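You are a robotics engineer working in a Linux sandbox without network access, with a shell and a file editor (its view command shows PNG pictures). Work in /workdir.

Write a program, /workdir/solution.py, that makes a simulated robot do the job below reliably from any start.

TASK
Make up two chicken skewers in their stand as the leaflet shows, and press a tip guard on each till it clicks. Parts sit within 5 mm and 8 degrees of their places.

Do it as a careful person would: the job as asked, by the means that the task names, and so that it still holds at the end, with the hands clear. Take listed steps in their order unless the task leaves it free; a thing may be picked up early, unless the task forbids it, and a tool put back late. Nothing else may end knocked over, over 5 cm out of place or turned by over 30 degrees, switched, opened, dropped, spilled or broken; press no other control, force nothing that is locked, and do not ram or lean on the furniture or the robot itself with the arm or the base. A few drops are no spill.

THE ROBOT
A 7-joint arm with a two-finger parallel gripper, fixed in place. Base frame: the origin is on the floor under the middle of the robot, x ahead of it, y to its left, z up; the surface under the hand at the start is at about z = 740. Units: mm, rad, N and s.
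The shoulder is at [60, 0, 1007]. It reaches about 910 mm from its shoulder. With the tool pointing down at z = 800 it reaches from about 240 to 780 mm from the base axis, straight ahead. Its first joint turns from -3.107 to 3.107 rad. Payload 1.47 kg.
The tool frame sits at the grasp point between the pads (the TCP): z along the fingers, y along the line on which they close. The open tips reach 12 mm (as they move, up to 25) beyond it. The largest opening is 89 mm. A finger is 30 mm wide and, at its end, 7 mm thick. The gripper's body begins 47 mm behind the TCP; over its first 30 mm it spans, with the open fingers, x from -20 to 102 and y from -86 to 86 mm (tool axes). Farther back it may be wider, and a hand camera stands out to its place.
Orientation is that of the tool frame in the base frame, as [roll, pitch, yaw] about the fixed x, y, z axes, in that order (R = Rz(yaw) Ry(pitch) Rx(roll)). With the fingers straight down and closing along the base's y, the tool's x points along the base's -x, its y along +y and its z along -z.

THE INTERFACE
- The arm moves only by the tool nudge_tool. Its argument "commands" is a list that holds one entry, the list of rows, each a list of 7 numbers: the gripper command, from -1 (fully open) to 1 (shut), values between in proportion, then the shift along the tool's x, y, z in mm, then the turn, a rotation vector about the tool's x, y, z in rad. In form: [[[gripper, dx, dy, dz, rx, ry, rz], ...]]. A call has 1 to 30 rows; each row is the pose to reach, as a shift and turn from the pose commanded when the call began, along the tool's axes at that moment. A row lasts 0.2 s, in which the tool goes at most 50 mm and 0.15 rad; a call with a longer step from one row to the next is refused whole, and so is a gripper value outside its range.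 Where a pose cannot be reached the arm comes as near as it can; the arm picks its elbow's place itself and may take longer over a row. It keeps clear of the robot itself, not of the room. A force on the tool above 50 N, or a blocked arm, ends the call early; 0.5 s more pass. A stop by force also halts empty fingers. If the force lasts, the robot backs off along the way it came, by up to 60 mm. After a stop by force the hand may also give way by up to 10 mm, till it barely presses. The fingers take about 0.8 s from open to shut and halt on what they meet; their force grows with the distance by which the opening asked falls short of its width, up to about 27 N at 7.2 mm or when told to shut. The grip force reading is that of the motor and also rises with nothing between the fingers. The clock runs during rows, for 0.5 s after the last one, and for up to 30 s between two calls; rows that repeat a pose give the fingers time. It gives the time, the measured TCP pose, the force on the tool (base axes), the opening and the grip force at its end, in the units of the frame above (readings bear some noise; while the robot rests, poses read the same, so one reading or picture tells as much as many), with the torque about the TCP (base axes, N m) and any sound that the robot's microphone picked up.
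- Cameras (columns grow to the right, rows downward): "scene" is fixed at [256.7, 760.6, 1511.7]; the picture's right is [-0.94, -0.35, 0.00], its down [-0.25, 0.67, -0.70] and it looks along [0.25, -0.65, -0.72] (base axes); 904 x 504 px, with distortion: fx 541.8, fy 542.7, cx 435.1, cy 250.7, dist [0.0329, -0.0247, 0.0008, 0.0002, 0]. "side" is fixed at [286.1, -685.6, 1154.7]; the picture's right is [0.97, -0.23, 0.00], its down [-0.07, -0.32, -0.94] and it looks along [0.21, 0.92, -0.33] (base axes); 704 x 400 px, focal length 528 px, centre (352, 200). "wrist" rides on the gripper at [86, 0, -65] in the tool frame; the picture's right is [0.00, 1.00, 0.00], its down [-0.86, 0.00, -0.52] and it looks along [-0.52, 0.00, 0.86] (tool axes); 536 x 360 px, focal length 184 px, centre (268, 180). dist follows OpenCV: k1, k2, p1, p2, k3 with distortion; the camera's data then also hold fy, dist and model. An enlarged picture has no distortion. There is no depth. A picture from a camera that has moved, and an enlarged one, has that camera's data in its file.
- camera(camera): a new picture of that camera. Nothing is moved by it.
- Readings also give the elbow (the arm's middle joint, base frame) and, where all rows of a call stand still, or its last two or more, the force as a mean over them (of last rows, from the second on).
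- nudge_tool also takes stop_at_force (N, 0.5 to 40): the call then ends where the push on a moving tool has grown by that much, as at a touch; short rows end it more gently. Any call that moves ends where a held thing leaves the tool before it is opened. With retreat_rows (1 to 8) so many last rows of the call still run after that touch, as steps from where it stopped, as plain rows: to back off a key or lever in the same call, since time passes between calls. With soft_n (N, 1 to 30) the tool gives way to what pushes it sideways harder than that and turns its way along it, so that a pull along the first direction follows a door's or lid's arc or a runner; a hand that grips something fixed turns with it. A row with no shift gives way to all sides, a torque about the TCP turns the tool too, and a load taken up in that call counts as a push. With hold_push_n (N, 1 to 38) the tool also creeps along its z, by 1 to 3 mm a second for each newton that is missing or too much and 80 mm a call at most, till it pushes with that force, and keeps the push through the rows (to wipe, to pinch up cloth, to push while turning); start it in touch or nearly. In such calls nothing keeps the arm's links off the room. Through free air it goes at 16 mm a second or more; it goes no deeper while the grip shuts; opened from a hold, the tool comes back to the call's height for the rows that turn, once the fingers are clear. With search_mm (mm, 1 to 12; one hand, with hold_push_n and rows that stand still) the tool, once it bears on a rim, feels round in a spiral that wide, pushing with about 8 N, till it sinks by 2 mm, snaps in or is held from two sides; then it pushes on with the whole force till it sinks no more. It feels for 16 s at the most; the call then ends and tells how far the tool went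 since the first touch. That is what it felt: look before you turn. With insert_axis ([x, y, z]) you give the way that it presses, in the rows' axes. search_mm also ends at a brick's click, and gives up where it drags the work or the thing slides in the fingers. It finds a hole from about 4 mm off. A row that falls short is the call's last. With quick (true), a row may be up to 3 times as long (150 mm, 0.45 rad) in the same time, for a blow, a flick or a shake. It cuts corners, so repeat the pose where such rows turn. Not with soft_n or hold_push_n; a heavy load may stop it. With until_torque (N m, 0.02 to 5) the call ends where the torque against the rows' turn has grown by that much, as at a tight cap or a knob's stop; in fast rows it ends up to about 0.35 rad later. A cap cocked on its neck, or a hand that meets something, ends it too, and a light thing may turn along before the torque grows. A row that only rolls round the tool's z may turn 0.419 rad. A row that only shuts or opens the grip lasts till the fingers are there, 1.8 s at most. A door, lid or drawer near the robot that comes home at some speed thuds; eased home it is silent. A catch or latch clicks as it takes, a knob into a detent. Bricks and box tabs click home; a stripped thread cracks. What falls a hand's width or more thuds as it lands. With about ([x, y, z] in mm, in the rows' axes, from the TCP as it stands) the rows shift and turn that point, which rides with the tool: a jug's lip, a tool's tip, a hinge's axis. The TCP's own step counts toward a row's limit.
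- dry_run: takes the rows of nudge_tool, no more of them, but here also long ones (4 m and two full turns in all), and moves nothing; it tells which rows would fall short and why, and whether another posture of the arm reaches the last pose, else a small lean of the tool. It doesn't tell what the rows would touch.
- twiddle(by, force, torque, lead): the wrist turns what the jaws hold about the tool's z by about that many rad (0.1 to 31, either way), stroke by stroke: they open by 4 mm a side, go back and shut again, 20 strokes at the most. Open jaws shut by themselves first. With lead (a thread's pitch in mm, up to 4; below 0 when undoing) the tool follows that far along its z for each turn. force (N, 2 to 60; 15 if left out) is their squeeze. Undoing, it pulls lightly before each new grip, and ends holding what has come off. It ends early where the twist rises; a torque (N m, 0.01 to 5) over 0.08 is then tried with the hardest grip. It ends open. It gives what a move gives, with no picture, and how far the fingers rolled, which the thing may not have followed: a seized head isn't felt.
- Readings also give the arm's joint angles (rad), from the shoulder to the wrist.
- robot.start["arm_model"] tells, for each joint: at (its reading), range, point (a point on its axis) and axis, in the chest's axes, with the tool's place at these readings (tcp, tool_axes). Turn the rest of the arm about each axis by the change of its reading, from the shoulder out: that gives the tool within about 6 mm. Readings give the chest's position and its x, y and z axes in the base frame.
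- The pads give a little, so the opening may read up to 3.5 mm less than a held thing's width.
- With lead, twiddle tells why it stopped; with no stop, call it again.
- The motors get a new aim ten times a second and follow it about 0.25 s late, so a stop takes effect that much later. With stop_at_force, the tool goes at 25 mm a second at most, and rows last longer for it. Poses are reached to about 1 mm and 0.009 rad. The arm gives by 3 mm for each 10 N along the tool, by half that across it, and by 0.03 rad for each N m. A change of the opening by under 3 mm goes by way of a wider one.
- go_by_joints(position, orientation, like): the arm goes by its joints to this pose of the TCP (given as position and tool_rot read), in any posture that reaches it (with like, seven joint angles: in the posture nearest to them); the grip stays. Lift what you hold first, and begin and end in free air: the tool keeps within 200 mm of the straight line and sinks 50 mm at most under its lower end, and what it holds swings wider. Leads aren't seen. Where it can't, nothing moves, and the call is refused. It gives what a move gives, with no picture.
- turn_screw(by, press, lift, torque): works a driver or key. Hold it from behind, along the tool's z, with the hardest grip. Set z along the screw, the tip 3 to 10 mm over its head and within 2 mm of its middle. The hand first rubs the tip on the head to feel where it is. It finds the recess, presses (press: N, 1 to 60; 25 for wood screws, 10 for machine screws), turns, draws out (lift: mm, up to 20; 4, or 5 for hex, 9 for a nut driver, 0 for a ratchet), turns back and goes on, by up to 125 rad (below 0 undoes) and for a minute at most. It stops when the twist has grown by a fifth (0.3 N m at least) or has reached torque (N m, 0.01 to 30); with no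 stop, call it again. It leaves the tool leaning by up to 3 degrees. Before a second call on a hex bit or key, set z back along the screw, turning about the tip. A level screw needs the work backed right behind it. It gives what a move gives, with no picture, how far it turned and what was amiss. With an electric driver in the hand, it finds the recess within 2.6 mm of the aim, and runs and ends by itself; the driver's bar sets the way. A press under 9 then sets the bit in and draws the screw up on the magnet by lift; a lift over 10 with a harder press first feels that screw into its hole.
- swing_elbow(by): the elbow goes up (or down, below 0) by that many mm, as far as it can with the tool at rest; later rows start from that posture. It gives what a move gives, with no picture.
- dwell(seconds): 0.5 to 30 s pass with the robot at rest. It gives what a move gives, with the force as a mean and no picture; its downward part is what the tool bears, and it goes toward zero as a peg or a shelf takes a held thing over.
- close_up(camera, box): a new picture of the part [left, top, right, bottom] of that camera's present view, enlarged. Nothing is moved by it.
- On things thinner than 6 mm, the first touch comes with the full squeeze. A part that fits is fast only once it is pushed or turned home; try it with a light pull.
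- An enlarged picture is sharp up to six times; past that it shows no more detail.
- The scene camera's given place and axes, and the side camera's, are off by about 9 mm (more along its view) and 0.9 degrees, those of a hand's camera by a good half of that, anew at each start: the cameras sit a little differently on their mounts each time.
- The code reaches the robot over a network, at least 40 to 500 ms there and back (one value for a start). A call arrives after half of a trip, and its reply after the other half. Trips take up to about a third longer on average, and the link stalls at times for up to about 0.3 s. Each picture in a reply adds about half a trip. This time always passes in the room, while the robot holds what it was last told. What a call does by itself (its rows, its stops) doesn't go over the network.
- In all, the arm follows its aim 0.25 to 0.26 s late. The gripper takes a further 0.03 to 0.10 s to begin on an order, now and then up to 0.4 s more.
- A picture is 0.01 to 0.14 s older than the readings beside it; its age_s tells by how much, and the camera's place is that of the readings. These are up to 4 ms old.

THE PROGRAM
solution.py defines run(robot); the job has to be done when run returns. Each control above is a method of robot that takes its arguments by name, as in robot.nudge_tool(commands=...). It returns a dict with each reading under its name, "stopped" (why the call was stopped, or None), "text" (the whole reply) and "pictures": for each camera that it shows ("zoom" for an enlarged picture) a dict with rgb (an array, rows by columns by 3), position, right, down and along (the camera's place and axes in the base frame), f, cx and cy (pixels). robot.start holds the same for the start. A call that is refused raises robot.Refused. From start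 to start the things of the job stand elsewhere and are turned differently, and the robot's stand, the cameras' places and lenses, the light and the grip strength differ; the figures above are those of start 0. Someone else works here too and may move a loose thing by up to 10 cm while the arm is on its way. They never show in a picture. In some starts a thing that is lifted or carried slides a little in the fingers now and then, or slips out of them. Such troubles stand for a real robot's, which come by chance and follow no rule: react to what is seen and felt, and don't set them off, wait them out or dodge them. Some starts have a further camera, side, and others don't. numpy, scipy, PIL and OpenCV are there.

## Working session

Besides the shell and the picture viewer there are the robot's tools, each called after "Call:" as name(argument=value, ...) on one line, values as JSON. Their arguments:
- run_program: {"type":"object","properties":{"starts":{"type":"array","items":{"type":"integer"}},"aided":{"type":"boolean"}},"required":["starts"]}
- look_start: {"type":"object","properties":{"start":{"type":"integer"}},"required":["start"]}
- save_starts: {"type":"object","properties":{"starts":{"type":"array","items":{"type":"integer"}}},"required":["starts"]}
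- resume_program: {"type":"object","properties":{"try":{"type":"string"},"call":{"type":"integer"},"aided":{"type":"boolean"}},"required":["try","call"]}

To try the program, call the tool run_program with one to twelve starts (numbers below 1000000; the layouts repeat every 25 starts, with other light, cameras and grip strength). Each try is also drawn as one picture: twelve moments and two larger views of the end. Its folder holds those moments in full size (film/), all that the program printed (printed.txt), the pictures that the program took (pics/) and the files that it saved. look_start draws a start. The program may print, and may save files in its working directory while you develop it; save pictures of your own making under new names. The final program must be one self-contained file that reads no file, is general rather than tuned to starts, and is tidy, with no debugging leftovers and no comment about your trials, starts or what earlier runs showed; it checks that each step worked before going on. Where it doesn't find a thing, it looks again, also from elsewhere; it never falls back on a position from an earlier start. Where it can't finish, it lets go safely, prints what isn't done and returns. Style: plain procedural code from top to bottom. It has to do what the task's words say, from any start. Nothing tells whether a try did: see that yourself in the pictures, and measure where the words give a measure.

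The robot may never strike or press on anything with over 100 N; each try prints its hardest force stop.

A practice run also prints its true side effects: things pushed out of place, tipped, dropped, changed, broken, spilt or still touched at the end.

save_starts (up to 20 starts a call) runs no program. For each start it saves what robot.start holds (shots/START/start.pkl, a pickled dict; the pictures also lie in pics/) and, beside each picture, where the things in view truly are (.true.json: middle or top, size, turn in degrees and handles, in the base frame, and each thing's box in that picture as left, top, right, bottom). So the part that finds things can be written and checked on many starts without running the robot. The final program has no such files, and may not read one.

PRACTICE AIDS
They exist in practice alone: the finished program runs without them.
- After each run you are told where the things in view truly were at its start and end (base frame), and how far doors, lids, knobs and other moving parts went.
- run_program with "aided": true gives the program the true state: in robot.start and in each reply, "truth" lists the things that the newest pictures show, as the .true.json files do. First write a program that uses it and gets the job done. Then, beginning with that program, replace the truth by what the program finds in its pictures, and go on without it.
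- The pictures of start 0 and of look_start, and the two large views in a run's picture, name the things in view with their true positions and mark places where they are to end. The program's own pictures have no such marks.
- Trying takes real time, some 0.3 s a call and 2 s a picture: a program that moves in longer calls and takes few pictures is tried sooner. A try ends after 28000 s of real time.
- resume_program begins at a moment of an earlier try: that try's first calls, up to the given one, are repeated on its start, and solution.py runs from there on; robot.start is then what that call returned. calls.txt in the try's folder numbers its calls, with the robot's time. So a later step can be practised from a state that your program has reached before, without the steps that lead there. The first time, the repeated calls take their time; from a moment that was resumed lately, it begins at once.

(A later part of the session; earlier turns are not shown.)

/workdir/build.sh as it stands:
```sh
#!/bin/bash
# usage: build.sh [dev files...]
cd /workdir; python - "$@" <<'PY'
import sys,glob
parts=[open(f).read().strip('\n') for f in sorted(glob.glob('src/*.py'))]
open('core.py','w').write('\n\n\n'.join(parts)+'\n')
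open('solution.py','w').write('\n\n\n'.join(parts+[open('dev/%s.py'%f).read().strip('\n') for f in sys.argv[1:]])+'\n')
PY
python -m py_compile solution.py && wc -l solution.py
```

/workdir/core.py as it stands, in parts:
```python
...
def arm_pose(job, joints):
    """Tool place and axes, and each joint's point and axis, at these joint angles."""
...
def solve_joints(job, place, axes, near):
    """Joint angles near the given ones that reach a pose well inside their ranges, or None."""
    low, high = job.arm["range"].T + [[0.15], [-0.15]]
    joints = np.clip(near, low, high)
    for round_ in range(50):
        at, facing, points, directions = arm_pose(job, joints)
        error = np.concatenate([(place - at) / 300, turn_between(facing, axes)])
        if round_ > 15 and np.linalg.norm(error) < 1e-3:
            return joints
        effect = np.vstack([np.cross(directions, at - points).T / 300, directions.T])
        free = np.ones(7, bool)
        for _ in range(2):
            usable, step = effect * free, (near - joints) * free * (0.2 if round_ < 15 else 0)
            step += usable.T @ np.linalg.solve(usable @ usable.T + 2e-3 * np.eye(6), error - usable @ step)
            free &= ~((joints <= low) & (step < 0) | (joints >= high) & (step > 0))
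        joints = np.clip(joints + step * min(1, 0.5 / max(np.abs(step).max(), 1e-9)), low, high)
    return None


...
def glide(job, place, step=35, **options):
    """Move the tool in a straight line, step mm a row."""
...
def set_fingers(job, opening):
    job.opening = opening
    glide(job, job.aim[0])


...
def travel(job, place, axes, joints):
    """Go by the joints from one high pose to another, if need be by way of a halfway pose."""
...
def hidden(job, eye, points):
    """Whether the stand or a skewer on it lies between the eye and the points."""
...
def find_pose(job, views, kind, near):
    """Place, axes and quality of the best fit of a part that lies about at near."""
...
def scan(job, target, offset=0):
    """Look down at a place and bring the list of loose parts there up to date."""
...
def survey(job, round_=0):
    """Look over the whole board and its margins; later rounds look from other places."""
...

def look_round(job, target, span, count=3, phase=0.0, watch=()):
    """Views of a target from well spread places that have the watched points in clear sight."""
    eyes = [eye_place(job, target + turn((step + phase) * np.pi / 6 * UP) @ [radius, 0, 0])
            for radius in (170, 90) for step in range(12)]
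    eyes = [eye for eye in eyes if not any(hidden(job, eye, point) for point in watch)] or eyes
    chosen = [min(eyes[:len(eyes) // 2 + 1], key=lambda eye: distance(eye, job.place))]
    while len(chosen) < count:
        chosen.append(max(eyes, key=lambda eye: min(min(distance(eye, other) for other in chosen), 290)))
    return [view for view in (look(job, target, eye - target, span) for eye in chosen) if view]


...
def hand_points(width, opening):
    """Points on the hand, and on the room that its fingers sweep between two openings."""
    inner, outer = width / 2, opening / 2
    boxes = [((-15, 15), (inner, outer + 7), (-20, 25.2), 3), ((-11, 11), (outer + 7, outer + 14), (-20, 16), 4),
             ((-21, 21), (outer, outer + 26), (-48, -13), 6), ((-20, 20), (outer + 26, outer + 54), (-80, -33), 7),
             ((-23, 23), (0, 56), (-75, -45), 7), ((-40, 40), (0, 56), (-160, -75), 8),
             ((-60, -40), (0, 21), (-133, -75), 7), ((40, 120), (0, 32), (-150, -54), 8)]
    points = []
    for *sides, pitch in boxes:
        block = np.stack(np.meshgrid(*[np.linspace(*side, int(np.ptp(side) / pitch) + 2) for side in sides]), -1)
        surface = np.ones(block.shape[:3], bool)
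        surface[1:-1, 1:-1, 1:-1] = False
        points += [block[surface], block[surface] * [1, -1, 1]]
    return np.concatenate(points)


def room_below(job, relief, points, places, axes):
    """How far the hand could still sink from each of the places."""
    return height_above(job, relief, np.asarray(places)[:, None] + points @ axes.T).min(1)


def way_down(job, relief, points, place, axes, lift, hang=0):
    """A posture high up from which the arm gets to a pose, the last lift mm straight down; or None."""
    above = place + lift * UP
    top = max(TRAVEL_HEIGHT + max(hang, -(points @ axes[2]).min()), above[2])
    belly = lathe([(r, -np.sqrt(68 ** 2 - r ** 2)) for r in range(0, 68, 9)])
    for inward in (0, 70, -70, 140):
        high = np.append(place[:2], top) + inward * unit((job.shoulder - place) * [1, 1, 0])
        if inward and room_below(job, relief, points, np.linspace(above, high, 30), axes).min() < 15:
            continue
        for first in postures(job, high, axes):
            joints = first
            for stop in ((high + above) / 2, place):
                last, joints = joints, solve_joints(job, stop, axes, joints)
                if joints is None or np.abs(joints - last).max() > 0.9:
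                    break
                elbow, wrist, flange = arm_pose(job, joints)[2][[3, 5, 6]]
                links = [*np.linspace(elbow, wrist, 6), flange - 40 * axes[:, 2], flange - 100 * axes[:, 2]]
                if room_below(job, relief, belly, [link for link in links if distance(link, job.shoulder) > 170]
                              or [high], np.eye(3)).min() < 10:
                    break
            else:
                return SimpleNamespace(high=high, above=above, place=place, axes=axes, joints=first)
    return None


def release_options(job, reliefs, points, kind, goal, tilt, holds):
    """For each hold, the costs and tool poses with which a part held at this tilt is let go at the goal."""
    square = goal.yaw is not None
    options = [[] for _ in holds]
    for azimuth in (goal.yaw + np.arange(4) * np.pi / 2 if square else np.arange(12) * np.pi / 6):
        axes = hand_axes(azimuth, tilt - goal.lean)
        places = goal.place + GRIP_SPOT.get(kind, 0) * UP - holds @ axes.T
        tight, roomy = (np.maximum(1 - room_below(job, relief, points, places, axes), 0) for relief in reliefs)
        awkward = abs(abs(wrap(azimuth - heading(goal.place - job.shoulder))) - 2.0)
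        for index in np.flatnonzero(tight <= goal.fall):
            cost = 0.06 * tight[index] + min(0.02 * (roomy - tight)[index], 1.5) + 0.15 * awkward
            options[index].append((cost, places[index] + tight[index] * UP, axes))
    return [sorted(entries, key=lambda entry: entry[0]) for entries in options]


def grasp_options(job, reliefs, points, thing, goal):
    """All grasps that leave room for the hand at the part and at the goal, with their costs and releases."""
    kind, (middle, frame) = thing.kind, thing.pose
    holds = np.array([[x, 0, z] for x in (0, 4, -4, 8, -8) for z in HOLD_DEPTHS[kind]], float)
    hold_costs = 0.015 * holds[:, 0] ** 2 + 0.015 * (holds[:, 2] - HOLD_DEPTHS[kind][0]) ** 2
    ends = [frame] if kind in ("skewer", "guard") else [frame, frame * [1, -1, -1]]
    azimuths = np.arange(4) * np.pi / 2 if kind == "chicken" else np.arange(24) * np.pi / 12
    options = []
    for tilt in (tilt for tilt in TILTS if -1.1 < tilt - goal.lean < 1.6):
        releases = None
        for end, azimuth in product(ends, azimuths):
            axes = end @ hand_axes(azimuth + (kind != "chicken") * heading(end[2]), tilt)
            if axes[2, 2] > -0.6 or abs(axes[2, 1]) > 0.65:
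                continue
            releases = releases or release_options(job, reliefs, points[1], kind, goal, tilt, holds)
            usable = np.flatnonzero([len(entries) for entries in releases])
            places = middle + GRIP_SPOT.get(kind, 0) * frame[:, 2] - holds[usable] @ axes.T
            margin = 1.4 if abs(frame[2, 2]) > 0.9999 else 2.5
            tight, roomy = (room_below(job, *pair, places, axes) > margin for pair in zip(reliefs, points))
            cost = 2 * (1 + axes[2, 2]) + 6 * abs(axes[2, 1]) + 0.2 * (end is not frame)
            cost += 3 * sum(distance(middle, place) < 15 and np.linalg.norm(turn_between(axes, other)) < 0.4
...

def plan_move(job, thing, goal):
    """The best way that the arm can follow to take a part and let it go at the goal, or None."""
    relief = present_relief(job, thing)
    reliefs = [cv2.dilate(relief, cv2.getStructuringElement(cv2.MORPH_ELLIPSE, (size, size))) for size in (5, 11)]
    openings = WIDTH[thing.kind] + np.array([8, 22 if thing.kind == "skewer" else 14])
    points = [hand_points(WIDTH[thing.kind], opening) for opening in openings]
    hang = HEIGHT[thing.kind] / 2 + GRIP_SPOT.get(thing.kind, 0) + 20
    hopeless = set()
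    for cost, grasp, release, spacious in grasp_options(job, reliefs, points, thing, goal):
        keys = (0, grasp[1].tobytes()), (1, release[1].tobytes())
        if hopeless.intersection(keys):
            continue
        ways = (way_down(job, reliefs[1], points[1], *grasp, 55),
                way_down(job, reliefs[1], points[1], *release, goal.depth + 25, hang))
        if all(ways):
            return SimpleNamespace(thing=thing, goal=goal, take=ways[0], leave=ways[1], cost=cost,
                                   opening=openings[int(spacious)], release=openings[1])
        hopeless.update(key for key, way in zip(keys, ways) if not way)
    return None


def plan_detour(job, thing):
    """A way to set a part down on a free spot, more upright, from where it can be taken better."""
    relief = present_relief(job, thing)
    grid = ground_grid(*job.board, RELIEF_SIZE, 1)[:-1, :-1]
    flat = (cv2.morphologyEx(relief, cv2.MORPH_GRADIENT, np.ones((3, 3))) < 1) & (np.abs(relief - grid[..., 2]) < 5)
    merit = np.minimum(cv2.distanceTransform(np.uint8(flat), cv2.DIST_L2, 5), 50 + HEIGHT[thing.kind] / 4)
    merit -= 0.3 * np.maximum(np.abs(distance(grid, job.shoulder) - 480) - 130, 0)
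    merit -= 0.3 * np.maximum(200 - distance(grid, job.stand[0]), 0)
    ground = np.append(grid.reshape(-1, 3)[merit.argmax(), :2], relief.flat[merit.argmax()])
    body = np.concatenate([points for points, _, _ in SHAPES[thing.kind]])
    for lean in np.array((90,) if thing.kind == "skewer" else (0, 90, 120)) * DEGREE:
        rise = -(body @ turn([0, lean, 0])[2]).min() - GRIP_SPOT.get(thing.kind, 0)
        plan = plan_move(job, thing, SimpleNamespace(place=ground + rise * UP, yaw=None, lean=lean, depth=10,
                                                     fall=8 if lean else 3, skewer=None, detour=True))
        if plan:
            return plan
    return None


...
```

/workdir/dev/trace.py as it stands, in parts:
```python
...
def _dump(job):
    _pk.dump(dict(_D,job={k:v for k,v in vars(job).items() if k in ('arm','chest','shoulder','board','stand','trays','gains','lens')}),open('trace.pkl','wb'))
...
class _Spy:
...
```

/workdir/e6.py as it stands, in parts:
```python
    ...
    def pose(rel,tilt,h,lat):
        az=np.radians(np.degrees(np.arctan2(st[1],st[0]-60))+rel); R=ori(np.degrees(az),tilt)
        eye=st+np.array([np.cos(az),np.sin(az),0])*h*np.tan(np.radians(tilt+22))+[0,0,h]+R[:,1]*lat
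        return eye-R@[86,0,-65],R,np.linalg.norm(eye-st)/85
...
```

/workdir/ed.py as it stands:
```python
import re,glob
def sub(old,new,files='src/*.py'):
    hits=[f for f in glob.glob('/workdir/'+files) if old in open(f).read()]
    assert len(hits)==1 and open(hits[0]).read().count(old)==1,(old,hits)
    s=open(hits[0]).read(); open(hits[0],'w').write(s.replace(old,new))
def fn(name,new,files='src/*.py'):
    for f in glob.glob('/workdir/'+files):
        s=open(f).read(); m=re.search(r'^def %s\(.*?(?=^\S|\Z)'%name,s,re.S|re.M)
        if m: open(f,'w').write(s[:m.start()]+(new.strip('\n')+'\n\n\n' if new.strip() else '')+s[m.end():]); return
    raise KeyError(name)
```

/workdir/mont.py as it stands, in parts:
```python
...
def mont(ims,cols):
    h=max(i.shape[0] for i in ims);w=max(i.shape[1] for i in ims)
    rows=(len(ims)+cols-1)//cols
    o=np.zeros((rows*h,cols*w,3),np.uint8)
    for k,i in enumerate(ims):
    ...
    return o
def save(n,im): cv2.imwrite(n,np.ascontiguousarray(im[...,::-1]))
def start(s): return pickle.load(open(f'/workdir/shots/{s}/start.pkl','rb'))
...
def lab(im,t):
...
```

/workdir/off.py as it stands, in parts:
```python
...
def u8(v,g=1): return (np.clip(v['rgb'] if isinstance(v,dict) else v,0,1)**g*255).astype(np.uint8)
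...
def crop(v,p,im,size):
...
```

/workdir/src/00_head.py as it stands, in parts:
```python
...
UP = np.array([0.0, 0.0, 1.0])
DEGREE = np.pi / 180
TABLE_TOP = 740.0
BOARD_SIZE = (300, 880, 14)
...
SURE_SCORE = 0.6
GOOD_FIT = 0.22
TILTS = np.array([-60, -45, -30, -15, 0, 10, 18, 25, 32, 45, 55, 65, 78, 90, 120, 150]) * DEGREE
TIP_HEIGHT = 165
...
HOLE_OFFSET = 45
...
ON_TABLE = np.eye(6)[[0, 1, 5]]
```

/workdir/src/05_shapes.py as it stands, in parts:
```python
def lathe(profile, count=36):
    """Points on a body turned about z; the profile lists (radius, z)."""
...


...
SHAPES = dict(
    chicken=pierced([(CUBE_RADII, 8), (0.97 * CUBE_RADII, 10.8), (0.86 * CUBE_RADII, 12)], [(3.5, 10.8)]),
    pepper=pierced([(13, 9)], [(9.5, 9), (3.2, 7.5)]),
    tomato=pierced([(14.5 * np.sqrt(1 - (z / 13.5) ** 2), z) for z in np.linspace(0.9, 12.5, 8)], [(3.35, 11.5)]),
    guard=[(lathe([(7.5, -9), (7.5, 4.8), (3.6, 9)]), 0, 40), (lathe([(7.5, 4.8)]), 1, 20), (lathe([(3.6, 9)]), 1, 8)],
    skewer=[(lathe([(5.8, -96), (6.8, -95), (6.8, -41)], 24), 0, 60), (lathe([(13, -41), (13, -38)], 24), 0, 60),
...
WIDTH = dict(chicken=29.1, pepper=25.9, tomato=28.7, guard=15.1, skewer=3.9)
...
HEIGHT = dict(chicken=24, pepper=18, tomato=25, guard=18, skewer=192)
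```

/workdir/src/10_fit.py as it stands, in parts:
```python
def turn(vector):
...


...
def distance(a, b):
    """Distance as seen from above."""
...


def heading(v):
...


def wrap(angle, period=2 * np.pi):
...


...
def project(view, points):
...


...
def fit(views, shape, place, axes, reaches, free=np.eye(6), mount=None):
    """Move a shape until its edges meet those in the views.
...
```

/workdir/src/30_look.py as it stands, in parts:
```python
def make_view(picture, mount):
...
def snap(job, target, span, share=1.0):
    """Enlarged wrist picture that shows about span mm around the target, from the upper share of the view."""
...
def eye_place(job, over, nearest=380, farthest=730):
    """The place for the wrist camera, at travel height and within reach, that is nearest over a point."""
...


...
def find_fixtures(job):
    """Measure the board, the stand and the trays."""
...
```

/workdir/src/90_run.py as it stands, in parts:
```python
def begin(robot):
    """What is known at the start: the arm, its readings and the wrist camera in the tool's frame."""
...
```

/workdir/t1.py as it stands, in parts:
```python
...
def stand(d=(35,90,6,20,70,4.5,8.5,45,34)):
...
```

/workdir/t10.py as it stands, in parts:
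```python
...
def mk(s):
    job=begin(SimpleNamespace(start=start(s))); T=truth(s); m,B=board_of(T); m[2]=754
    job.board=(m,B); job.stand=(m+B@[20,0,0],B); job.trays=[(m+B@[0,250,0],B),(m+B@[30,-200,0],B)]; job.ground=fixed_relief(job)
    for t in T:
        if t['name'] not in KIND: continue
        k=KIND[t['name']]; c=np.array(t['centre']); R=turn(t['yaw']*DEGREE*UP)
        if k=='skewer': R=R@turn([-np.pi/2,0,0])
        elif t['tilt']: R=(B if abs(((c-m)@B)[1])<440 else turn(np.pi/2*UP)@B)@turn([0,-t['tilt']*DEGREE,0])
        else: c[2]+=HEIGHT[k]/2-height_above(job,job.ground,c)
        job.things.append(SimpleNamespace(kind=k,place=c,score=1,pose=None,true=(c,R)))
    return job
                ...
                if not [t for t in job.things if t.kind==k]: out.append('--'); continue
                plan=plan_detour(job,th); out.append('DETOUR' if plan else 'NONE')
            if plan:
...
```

```bash
cd /workdir && python - <<'EOF'
from ed import *
sub('''    joints = np.clip(near, low, high)
''','''    low[3] = BENT_ELBOW
    joints = np.clip(near, low, high)
''')
sub('GOOD_FIT =','BENT_ELBOW = 0.65\nGOOD_FIT =')
sub('[-60, -45, -30, -15, 0, 10, 18, 25, 32, 45, 55,','[-57, -45, -30, -15, 0, 10, 18, 25, 32, 38, 45, 55,')
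sub('axes[2, 2] > -0.6 or','axes[2, 2] > -0.52 or')
sub('0.06 * tight[index]','0.08 * tight[index]')
sub("SimpleNamespace(kind=k,place=c,","SimpleNamespace(kind=k,place=c-(k=='skewer')*68*R[:,2],",'t10.py')
EOF
./build.sh; export OMP_NUM_THREADS=1 OPENBLAS_NUM_THREADS=1; (python t10.py $(seq 0 2 24) > /tmp/a.txt & python t10.py $(seq 1 2 23) > /tmp/b.txt; wait); cat /tmp/a.txt /tmp/b.txt | sort -n | python -c "
import sys
for l in sys.stdin:
    w=l.split(); print(*w[:2],*[x for x in w[2:] if '/' not in x or '!' in x or float(x[1:].split('/')[0])>2.6 or (x[0]!='s' and abs(int(x.split('/')[1][1:]))>38)])"
```

```text
804 solution.py
0 28s p3.1/t32/f0!
1 34s c1.2/t78/f1
2 29s c2.9/t25/f15
3 44s c2.9/t32/f6 c1.8/t-57/f3 NONE NONE g4.1/t-57/f0!
4 24s p0.8/t78/f5
5 32s c3.7/t-57/f0!
6 25s
7 35s NONE
8 30s c2.8/t25/f15
9 26s
10 23s c3.0/t25/f15 c2.8/t25/f15 p1.0/t65/f7 g2.7/t0/f0!
11 26s c3.0/t10/f23
12 24s
13 28s
14 29s c3.1/t32/f10 p4.1/t18/f0! NONE
15 31s g2.6/t-57/f0
16 23s c1.2/t45/f2 p0.8/t78/f4
17 27s c2.2/t-57/f0 p2.5/t-45/f0
18 45s c1.6/t-45/f0 NONE
19 26s c2.0/t-57/f0
20 25s c2.9/t25/f15
21 29s c2.7/t32/f7
22 27s c2.7/t-57/f0
23 27s
24 27s
```

```bash
cd /workdir && python - <<'EOF'
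from ed import *
sub("'DETOUR' if plan else 'NONE')","('DETOUR' if plan else 'NONE')+str((k,*((th.place-job.stand[0])@job.stand[1])[:2].round().tolist(),round(wrap(heading(th.pose[1][:,0])-heading(job.stand[1][:,0]),np.pi/2)/DEGREE))).replace(' ',''))",'t10.py')
EOF
cat > plan_all.sh <<'EOF'
export OMP_NUM_THREADS=1 OPENBLAS_NUM_THREADS=1; echo $@ | xargs -n1 -P2 python t10.py | sort -n | python -c "
import sys
for l in sys.stdin:
    w=l.split(); print(*w[:2],*[x for x in w[2:] if '/' not in x or '!' in x or float(x[1:].split('/')[0])>2.9 or (x[0]!='s' and abs(int(x.split('/')[1][1:]))>38)])"
EOF
bash plan_all.sh 3 7 14 18
```

```text
3 44s c1.8/t-57/f3 NONE('chicken',77.0,52.0,-19) NONE('chicken',72.0,-14.0,42) g4.1/t-57/f0!
7 35s NONE('chicken',69.0,58.0,-2)
14 29s c3.1/t32/f10 p4.1/t18/f0! NONE('chicken',82.0,22.0,3)
18 43s c1.6/t-45/f0 NONE('chicken',101.0,59.0,12)
```

```bash
cd /workdir && cat > t11.py <<'EOF'
from t10 import *
ims=[]
for s in range(40):
    st=start(s); job=begin(SimpleNamespace(start=st)); p,R,P,A=arm_pose(job,np.array(st['joint angles']))
    for n in ('scene','side'):
        if n not in st['pictures']: continue
        v=make_view(st['pictures'][n],[np.zeros(3),np.eye(3)]); u=project(v,P[5])
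        ims.append((u[1] if 100<u[0]<v['rgb'].shape[1]-100 else -99,s,n,v,P,A))
o=[]
for _,s,n,v,P,A in sorted(ims,key=lambda x:-x[0])[:4]:
    im=cv2.resize(u8(v),None,fx=1.5,fy=1.5)
    for c in [P[5]+y*A[5]-x*A[4] for x in (0,110) for y in (-60,0,60)]+[P[6]-40*A[6],P[6]-97*A[6]]:
        cv2.circle(im,tuple(int(x) for x in project(v,c)*1.5),int(1.5*48*v['f']/((c-v['eye'])@v['axes'][:,2])),(255,0,255),1)
    o.append(lab(crop(v,P[5]-60*UP,im,420),'%d %s %.0f'%(s,n,_)))
save('v/a.png',mont(o,4))
EOF
python t11.py
```

```text
(no output)
```

View /workdir/v/a.png

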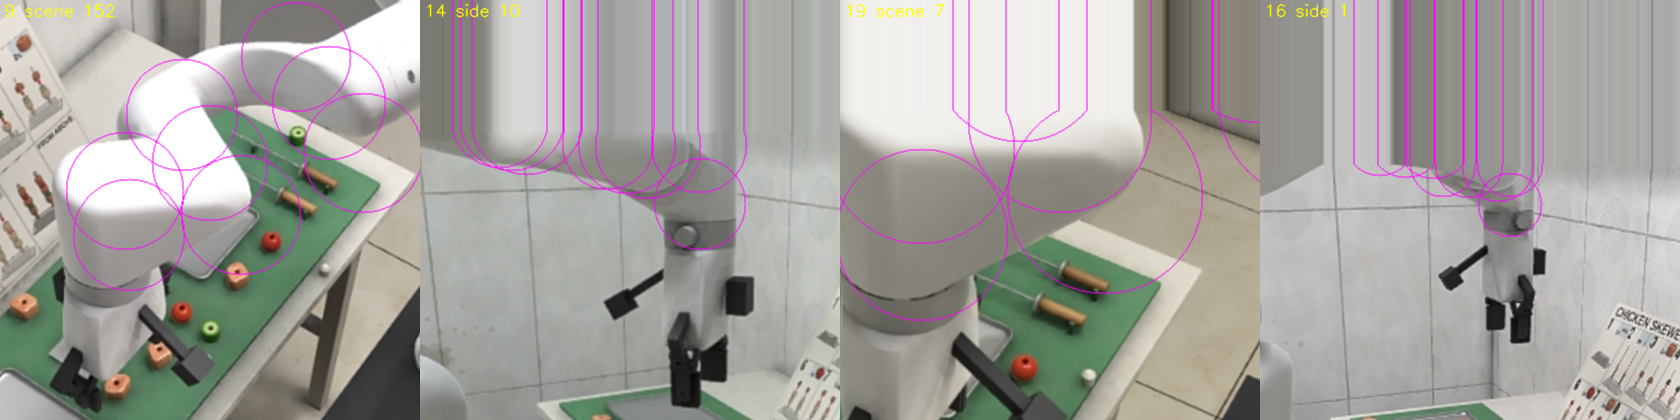

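```bash
cd /workdir && python - <<'EOF'
from ed import *
sub('((40, 120), (0, 32), (-150, -54), 8)]','((40, 70), (0, 12), (-140, -82), 8),\n             ((70, 120), (0, 22), (-106, -54), 7)]')
sub('belly = lathe([(r, -np.sqrt(68 ** 2 - r ** 2)) for r in range(0, 68, 9)])','belly = lathe([(r, -np.sqrt(52 ** 2 - r ** 2)) for r in range(2, 52, 7)])')
sub('''                elbow, wrist, flange = arm_pose(job, joints)[2][[3, 5, 6]]
                links = [*np.linspace(elbow, wrist, 6), flange - 40 * axes[:, 2], flange - 100 * axes[:, 2]]
                if room_below(job, relief, belly, [link for link in links if distance(link, job.shoulder) > 170]
                              or [high], np.eye(3)).min() < 10:
                    break
''','''                if room_below(job, relief, belly, arm_middles(job, joints), np.eye(3)).min() < 8:
                    break
''')
sub('def way_down(','''def arm_middles(job, joints):
    """Centres of balls that cover the wrist and the part of the forearm that is clear of the arm's foot."""
    _, axes, points, directions = arm_pose(job, joints)
    forearm = [middle + side * directions[5] for middle in np.linspace(points[3], points[5], 8) for side in (-60, 0, 60)]
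    return ([middle for middle in forearm if distance(middle, job.shoulder) > 160]
            + [points[6] - back * axes[:, 2] for back in (30, 65, 100)])


def way_down(''')
sub('''    azimuths = np.arange(4) * np.pi / 2 if kind == "chicken" else np.arange(24) * np.pi / 12''','''    azimuths = np.arange(24) * np.pi / 12 if any_side else np.arange(4) * np.pi / 2''')
sub('def grasp_options(job, reliefs, points, thing, goal):','def grasp_options(job, reliefs, points, thing, goal, any_side):')
sub('in grasp_options(job, reliefs, points, thing, goal):','in grasp_options(job, reliefs, points, thing, goal, any_side):')
sub('def plan_move(job, thing, goal):','def plan_move(job, thing, goal, by_corners=False):')
sub('''    openings = WIDTH[thing.kind] + np.array([8, 22 if thing.kind == "skewer" else 14])
    points = [hand_points(WIDTH[thing.kind], opening) for opening in openings]
''','''    any_side = by_corners or thing.kind != "chicken"
    openings = WIDTH[thing.kind] + 8 * by_corners + np.array([8, 22 if thing.kind == "skewer" else 14])
    points = [hand_points(WIDTH[thing.kind], opening) for opening in openings]
''')
sub('''        plan = plan_move(job, thing, SimpleNamespace(place=ground + rise * UP, yaw=None, lean=lean, depth=10,
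                                                     fall=8 if lean else 3, skewer=None, detour=True))
''','''        goal = SimpleNamespace(place=ground + rise * UP, yaw=None, lean=lean, depth=10, fall=8 if lean else 3)
        plan = plan_move(job, thing, goal) or thing.kind == "chicken" and plan_move(job, thing, goal, True)
''')
EOF
./build.sh; bash plan_all.sh 3 7 14 18
```

```text
811 solution.py
3 42s c1.8/t-57/f3 DETOUR('chicken',72.0,-14.0,42) g4.1/t-57/f0!
7 44s NONE('chicken',69.0,58.0,-2)
14 27s c2.9/t-30/f3! p4.1/t18/f0! c1.9/t-15/f0!
18 53s c1.6/t-45/f0 DETOUR('chicken',101.0,59.0,12) c2.9/t-45/f0!
```

```bash
cd /workdir && cat > src/70_act.py <<'EOF'
def choose_plan(job, kind, goal):
    """Look for parts of a kind, those hemmed in by the stand first, and plan to bring one to the goal."""
    for round_ in range(4):
        if round_:
            survey(job, round_ - 1)
        plans, measured, checked = [], [], []
        while not any(plan.cost < 3.2 for plan in plans):
            left = [thing for thing in job.things
                    if thing.kind == kind and all(distance(thing.place, place) > 12 for place in checked)]
            if not left:
                break
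            near = min(left, key=lambda thing: distance(thing.place, job.stand[0] + 60 * job.stand[1][:, 0])
                       + 1e4 * max(0.75 - thing.score, 0)).place
            checked.append(near)
            thing = examine(job, kind, near)
            if thing:
                checked.append(thing.place)
                measured.append(thing)
                plans += filter(None, [plan_move(job, thing, goal)])
        if plans:
            return min(plans, key=lambda plan: plan.cost)
        for thing in measured:
            plan = plan_detour(job, thing)
            if plan:
                return plan
    raise RuntimeError(f"no {kind} was found that the hand can take")


def come_above(job, way):
    return travel(job, way.high, way.axes, way.joints) and glide(job, way.above)


def withdraw(job, way):
    """Go back up the way that the hand came down."""
    if job.place[2] < way.above[2] - 2:
        glide(job, np.append(job.aim[0][:2], way.above[2]), 12)
    glide(job, way.high)


def holding(job, kind):
    return WIDTH[kind] * 0.6 < job.reading["finger_gap"] < WIDTH[kind] + 11


def pick_up(job, plan):
    """Take the planned part and lift it. Gives its pose in the tool's frame, or None with the hand empty."""
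    thing, way = plan.thing, plan.take
    set_fingers(job, plan.opening)
    held = None
    if come_above(job, way):
        view = snap(job, thing.pose[0], HEIGHT[thing.kind] + 50)
        place, axes, _ = fit(thing.views + [view] * 2, SHAPES[thing.kind], *thing.pose, [2, 1.5, 1],
                             ON_TABLE if abs(thing.pose[1][2, 2]) > 0.9999 else np.eye(6))
        there, _, quality = fit([view], SHAPES[thing.kind], place, axes, [3, 2, 1.5, 1], ON_TABLE)
        log('pregrasp',thing.kind,place-thing.pose[0],there-place,'q%.2f'%quality)
        if quality < 0.15 or distance(there, place) > 2.5:
            thing.pose = None
            withdraw(job, way)
            return None
        grasp = way.place + (place - thing.pose[0]) * [1, 1, 0]
        glide(job, grasp, 5, stop_at_force=4)
        if np.linalg.norm(job.place - grasp) < 3:
            set_fingers(job, 0)
            if holding(job, thing.kind):
                held = ((place - job.place) @ job.axes * [1, 0, 1], job.axes.T @ axes)
                snap(job, place, HEIGHT[thing.kind] + 50)
            else:
                set_fingers(job, plan.opening)
    if held:
        job.things = [other for other in job.things if distance(other.place, thing.place) > 12]
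    else:
        job.failed.append((thing.pose[0], way.axes))
        thing.pose = None
    withdraw(job, way)
    return held


def deliver(job, plan, held):
    """Bring the held part to its goal and let it go there. Tells whether it got there."""
    kind, way, goal = plan.thing.kind, plan.leave, plan.goal
    if not holding(job, kind):
        return False
    come_above(job, way)
    if not holding(job, kind):
        withdraw(job, way)
        return False
    snap(job, job.place + job.axes @ held[0], HEIGHT[kind] + 50)
    end = np.append((goal.place - way.axes @ held[0])[:2], way.place[2])
    glide(job, end + (goal.depth + 6 - (end + way.axes @ held[0] - goal.place)[2]) * UP, 8)
    glide(job, end, 5, stop_at_force=4)
    if kind == "guard":
        glide(job, end - 6 * UP, 1, stop_at_force=12)
    snap(job, job.place + job.axes @ held[0], HEIGHT[kind] + 50)
    if job.place[2] > end[2] + 20:
        raise RuntimeError("missed")
    set_fingers(job, plan.release)
    withdraw(job, way)
    return True


def mount(job, kind, goal):
    for _ in range(10):
        plan = choose_plan(job, kind, goal)
        held = pick_up(job, plan)
        if held and deliver(job, plan, held) and plan.goal is goal:
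            return
    raise RuntimeError(f"the {kind} would not go on")


def make_skewers(job):
    for side in (1, -1):
        hole = job.stand[0] + job.stand[1] @ [0, side * HOLE_OFFSET, 34]
        mount(job, "skewer", SimpleNamespace(place=hole + 69 * UP, yaw=None, lean=0, depth=27, fall=0))
        job.skewers.append(SimpleNamespace(hole=hole, filled=31, parts=[]))
        look_round(job, hole + 90 * UP, 170, 2, watch=[hole + 60 * UP])
    for kind, yaws in RECIPE:
        for skewer, yaw in zip(job.skewers, yaws):
            foot = TIP_HEIGHT - 11 if kind == "guard" else skewer.filled
            mount(job, kind, SimpleNamespace(place=skewer.hole + (foot + HEIGHT[kind] / 2) * UP, lean=0,
                                             yaw=yaw and heading(job.stand[1][:, 0]) + yaw * DEGREE,
                                             depth=TIP_HEIGHT - foot, fall=0 if kind == "guard" else 32))
            skewer.filled = foot + HEIGHT[kind]
            skewer.parts.append(kind)
            look_round(job, skewer.hole + 90 * UP, 170, 2, watch=[skewer.hole + 60 * UP])
EOF
cat >> src/90_run.py <<'EOF'


def run(robot):
    job = begin(robot)
    try:
        find_fixtures(job)
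        survey(job)
        make_skewers(job)
    except (RuntimeError, robot.Refused) as trouble:
        print("Not finished:", trouble)
EOF
python - <<'EOF'
from ed import *
sub('TABLE_TOP =','''RECIPE = [("chicken", (1, 20)), ("pepper", (None, None)), ("chicken", (40, 60)), ("tomato", (None, None)),
          ("chicken", (20, 40)), ("guard", (None, None))]
TABLE_TOP =''')
fn('examine','''
def examine(job, kind, near):
    """Look again for a part listed near a place and measure its pose. Gives the part, or None."""
    eyes = [eye for eye in eye_ring(job, near, (0, 90, 170)) if not hidden(job, eye, near)]
    scan(job, near, eyes[0] - near if eyes else 0)
    thing = min((thing for thing in job.things if thing.kind == kind and distance(thing.place, near) < 30),
                key=lambda thing: distance(thing.place, near), default=None)
    if thing is None:
        return None
    for phase in (0, 0.5)[:1 + (thing.score >= SURE_SCORE)]:
        views = look_round(job, thing.place, 340 if kind == "skewer" else 100, 3, phase, [thing.place])
        if kind == "skewer" and len(views) > 1:
            middle = find_pose(job, views, kind, thing.place)[0]
            views = look_round(job, middle, 200, 3, phase, [thing.place, middle])
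        if len(views) > 1:
            place, axes, quality = find_pose(job, views, kind, thing.place)
            if quality > GOOD_FIT:
                thing.pose, thing.views, thing.score = (place, axes), views, 1.0
                thing.place = place - (68 * axes[:, 2] if kind == "skewer" else 0)
                return thing
    thing.score, thing.pose = min(thing.score, SURE_SCORE), None
    return None
''')
sub('''    eyes = [eye_place(job, target + turn((step + phase) * np.pi / 6 * UP) @ [radius, 0, 0])
            for radius in (170, 90) for step in range(12)]
''','''    eyes = eye_ring(job, target, (170, 90), phase)
''')
sub('def look_round(','''def eye_ring(job, target, radii, phase=0.0):
    return [eye_place(job, target + turn((step + phase) * np.pi / 6 * UP) @ [radius, 0, 0])
            for radius in radii for step in range(12)]


def look_round(''')
EOF
cat > dev/full.py <<'EOF'
_KIND={'chicken cube':'chicken','green pepper ring':'pepper','cherry tomato':'tomato','tip guard':'guard','steel skewer':'skewer'}
def _near(p,kind=None):
    T=[t for t in _D.get('truth') or [] if _KIND.get(t['name']) and kind in (None,_KIND[t['name']])]
    if not T: return ''
    t=min(T,key=lambda t:np.linalg.norm(np.array(t['centre'])-p)); return 'TRUTH %s d%s yaw%d tilt%d'%(_KIND[t['name']],(np.array(t['centre'])-p).round(1),t['yaw'],t['tilt'])
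def _wrap(name,after):
    f=globals()[name]
    def _g(*a,**k):
        r=f(*a,**k); after(r,*a,**k); return r
    globals()[name]=_g
def _plan(r,job,thing,goal,*a):
    if not r: log('plan NONE',thing.kind,thing.place); return
    log('plan',thing.kind,thing.place,'cost%.1f'%r.cost,'hold',(thing.pose[0]-r.take.place)@r.take.axes,'tilt%.0f'%-np.degrees(np.arctan2(r.leave.axes[2,0],-r.leave.axes[2,2])),'az %.0f->%.0f'%(heading(r.take.axes[:,0])/DEGREE,heading(r.leave.axes[:,0])/DEGREE),'open',r.opening,'goal',goal.place)
def _snapped(r,job,target,*a):
    st=_D['views'][-1]['stack']
    if 'look' not in st and 'measure_stand' not in st: log('   view',r['n'],st[0],_near(target))
    T=[t for t in _D.get('truth') or [] if t['name'] in _KIND]
    for t in T:
        key=(t['name'],*np.round(np.array(t['centre'])/1).tolist())
        seen=_D.setdefault('seen',[(x['name'],*x['centre']) for x in _D['truth0']])
        if np.linalg.norm(np.array(t['centre'])-job.place)>40 and not any(k[0]==key[0] and np.linalg.norm(np.subtract(k[1:],key[1:]))<2.5 for k in seen):
            seen.append(key); log('NEWPLACE',key,t['yaw'],t['tilt'])
_wrap('plan_move',_plan); _wrap('snap',_snapped)
_wrap('find_pose',lambda r,job,views,kind,near: log('pose',kind,[v['n'] for v in views],r[0],'tilt%.0f'%np.degrees(np.arccos(np.clip(r[1][2,2],-1,1))),'q%.2f'%r[2],_near(r[0],kind)))
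_wrap('survey',lambda r,job,*a: log('survey',' '.join('%s%.2f'%(t.kind[:2],t.score) for t in sorted(job.things,key=lambda t:(t.kind,-t.score)))))
_wrap('begin',lambda r,robot: _D.update(job=r))
_run=run
def run(robot):
    t=_time.process_time()
    try: _run(_Spy(robot))
    except Exception:
        import traceback; s=traceback.format_exc(); log(s); print(s[-300:])
    finally: _dump(_D.pop('job')); log('cpu',_time.process_time()-t)
EOF
./build.sh trace full
```

```text
1026 solution.py
```

Call:
run_program(starts=[100], aided=true)

```text
start 100: the program ran to its end; ended at 746 s after 478 calls; force stops 0; side effects: none; picture: runs/012_start100/film.png
truly, at the start (base frame, mm): steel skewer middle [541.0, -130.0, 771.0], turned -90.0 degrees; chicken cube middle [564.0, 347.0, 770.0], turned -4.0 degrees; green pepper ring middle [670.0, 3.0, 763.0], turned 124.0 degrees; chicken cube middle [424.0, 258.0, 766.0], turned 75.0 degrees; cherry tomato middle [504.0, 162.0, 766.0], turned 161.0 degrees; chicken cube middle [438.0, 361.0, 766.0], turned -101.0 degrees; steel skewer middle [541.0, -190.0, 771.0], turned -90.0 degrees; chicken cube middle [474.0, 264.0, 766.0], turned -25.0 degrees; green pepper ring middle [682.0, 246.0, 763.0], turned 70.0 degrees; chicken cube middle [433.0, 463.0, 766.0], turned 85.0 degrees; cherry tomato middle [437.0, 97.0, 766.0], turned 51.0 degrees; chicken cube middle [410.0, 408.0, 766.0], turned 85.0 degrees; tip guard middle [407.0, 10.0, 763.0], turned -17.0 degrees; tip guard middle [447.0, 30.0, 763.0], turned -78.0 degrees; steel vegetable tray middle [580.0, -10.0, 760.0], turned -90.0 degrees; skewer stand middle [570.0, 190.0, 771.0], turned -90.0 degrees
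truly, at the end (base frame, mm): steel skewer middle [570.0, 235.0, 857.0], turned 31.0 degrees; chicken cube middle [570.0, 236.0, 831.0], turned 0.0 degrees; green pepper ring middle [570.0, 145.0, 852.0], turned -118.0 degrees; chicken cube middle [570.0, 234.0, 873.0], turned 40.0 degrees; cherry tomato middle [571.0, 235.0, 897.0], turned 149.0 degrees; chicken cube middle [571.0, 144.0, 873.0], turned 61.0 degrees; steel skewer middle [570.0, 145.0, 857.0], turned -11.0 degrees; chicken cube middle [569.0, 144.0, 831.0], turned 19.0 degrees; green pepper ring middle [570.0, 234.0, 852.0], turned -116.0 degrees; chicken cube middle [570.0, 144.0, 922.0], turned 39.0 degrees; cherry tomato middle [571.0, 144.0, 897.0], turned -43.0 degrees; chicken cube middle [571.0, 235.0, 922.0], turned 20.0 degrees; tip guard middle [570.0, 145.0, 951.0], turned 28.0 degrees; tip guard middle [570.0, 235.0, 951.0], turned -173.0 degrees; skewer stand middle [570.0, 190.0, 771.0], turned -90.0 degrees; long green board middle [550.0, 190.0, 756.0], turned -90.0 degrees
```

```bash
cd /workdir; f=runs/012_start100/trace.txt; grep -E "^(plan|survey|cpu|pregrasp)|REFUSED|heard|leant" $f | cut -c1-150; grep deliver $f | tail -8 | cut -c1-200; ls runs/012_start100/film
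```

```text
survey ch1.08 ch1.03 ch1.02 ch1.01 ch1.01 ch0.98 gu0.99 gu0.91 gu0.62 gu0.57 gu0.53 pe1.03 pe1.03 sk1.00 sk0.96 to1.07 to1.05
plan skewer [ 473.43 -130.95  771.4 ] cost0.1 hold [ 8.8   0.   18.37] tilt78 az 180->-60 open 25.9 goal [570.33 234.16 856.8 ]
pregrasp skewer [-0.18  0.27  0.32] [-0.05  0.1   0.  ] q0.64
plan skewer [ 473.07 -190.46  770.87] cost0.1 hold [ 8.8  -0.   18.37] tilt78 az 180->-90 open 25.9 goal [570.18 144.16 856.8 ]
pregrasp skewer [0.12 0.15 0.24] [-0.   0.1  0. ] q0.65
plan chicken [563.54 345.07 769.8 ] cost1.2 hold [-0. -0. 22.] tilt-30 az -95->-89 open 43.1 goal [570.33 234.16 830.8 ]
pregrasp chicken [0.11 0.26 0.  ] [0.16 0.07 0.  ] q0.73
plan chicken [474.36 262.91 765.8 ] cost3.2 hold [ 8.  0. 24.] tilt32 az 153->-160 open 43.1 goal [570.18 144.16 830.8 ]
pregrasp chicken [-0.1   0.31  0.  ] [-0.05  0.55  0.  ] q0.59
plan pepper [681.74 244.99 762.8 ] cost1.0 hold [-4.  0. 24.] tilt-30 az 97->-90 open 39.9 goal [570.33 234.16 851.8 ]
pregrasp pepper [0.24 0.42 0.  ] [0.1  0.34 0.  ] q0.72
plan pepper [669.69   2.07 762.8 ] cost2.7 hold [-8.  0. 26.] tilt-30 az 1->120 open 39.9 goal [570.18 144.16 851.8 ]
pregrasp pepper [0.38 0.2  0.  ] [ 0.32 -0.03  0.  ] q0.72
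plan chicken [424.04 256.93 765.8 ] cost0.8 hold [ 4.  0. 20.] tilt32 az 165->130 open 43.1 goal [570.33 234.16 872.8 ]
pregrasp chicken [-0.03  0.22  0.  ] [-0.43  0.43  0.  ] q0.67
plan chicken [437.79 359.65 765.8 ] cost1.6 hold [-0. -0. 18.] tilt-0 az -11->150 open 43.1 goal [570.18 144.16 872.8 ]
pregrasp chicken [0.12 0.08 0.  ] [0.47 0.48 0.  ] q0.56
plan tomato [503.68 160.71 766.3 ] cost0.1 hold [-0.  0. 17.] tilt10 az 162->150 open 42.7 goal [570.33 234.16 897.3 ]
pregrasp tomato [-0.    0.23  0.  ] [-0.05  0.65  0.  ] q0.56
plan tomato [436.93  95.86 766.3 ] cost0.0 hold [ 0. -0. 15.] tilt-0 az 3->-90 open 42.7 goal [570.18 144.16 897.3 ]
pregrasp tomato [0.14 0.3  0.  ] [1.05 0.52 0.  ] q0.63
plan chicken [409.59 406.94 765.8 ] cost0.2 hold [-0. -0. 16.] tilt-0 az -97->-160 open 43.1 goal [570.33 234.16 921.8 ]
pregrasp chicken [ 0.21 -0.04  0.  ] [0.6 0.  0. ] q0.60
plan chicken [432.76 461.83 765.8 ] cost0.0 hold [ 0.  0. 16.] tilt-0 az 174->130 open 43.1 goal [570.18 144.16 921.8 ]
pregrasp chicken [-0.1   0.17  0.  ] [0.02 0.08 0.  ] q0.62
plan guard [447.06  29.1  762.8 ] cost0.2 hold [-0. -0. 18.] tilt-0 az 5->-90 open 29.1 goal [570.33 234.16 950.8 ]
pregrasp guard [0.1  0.09 0.  ] [0.06 0.02 0.  ] q0.59
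  #439 t693 mount/deliver/glide [570.5, 235.2, 968.2] F [-0.4, -0.3, 8.7] gap 14.9  {'heard': 'snap'}
plan guard [406.86   8.64 762.8 ] cost0.2 hold [ 0.  0. 18.] tilt-0 az -135->-90 open 29.1 goal [570.18 144.16 950.8 ]
pregrasp guard [0.28 0.24 0.  ] [0.25 0.25 0.  ] q0.72
  #469 t734 mount/deliver/glide [569.4, 144.2, 969.1] F [-0.6, -0.2, 0.7] gap 14.9  {'heard': 'snap'}
cpu 50.855076959
   view 164 deliver TRUTH guard d[0.2 1.  0.5] yaw28 tilt0
  #468 t732 mount/deliver/glide [570.7, 143.3, 984.7] F [0.0, 0.1, 0.2] gap 14.9  
  #469 t734 mount/deliver/glide [569.4, 144.2, 969.1] F [-0.6, -0.2, 0.7] gap 14.9  {'heard': 'snap'}
  #470 t736 mount/deliver/glide [570.9, 144.6, 968.4] F [-0.3, 0.1, 9.3] gap 14.9  
   view 165 deliver TRUTH guard d[0.  1.3 0.7] yaw28 tilt0
  #472 t738 deliver/set_fingers/glide [570.7, 144.6, 968.5] F [-0.1, -0.5, 0.1] gap 29.8  {'mean force': [-0.26, 0.07, -0.18]}
  #473 t739 deliver/withdraw/glide [570.2, 144.3, 999.5] F [-0.1, -0.4, 0.4] gap 29.8  
  #474 t740 deliver/withdraw/glide [570.1, 144.2, 1046.9] F [-0.5, 0.5, 0.1] gap 29.8  
00_0s.png
01_33s.png
02_71s.png
03_95s.png
04_140s.png
05_177s.png
06_248s.png
07_309s.png
08_435s.png
09_537s.png
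10_703s.png
11_746s.png
```

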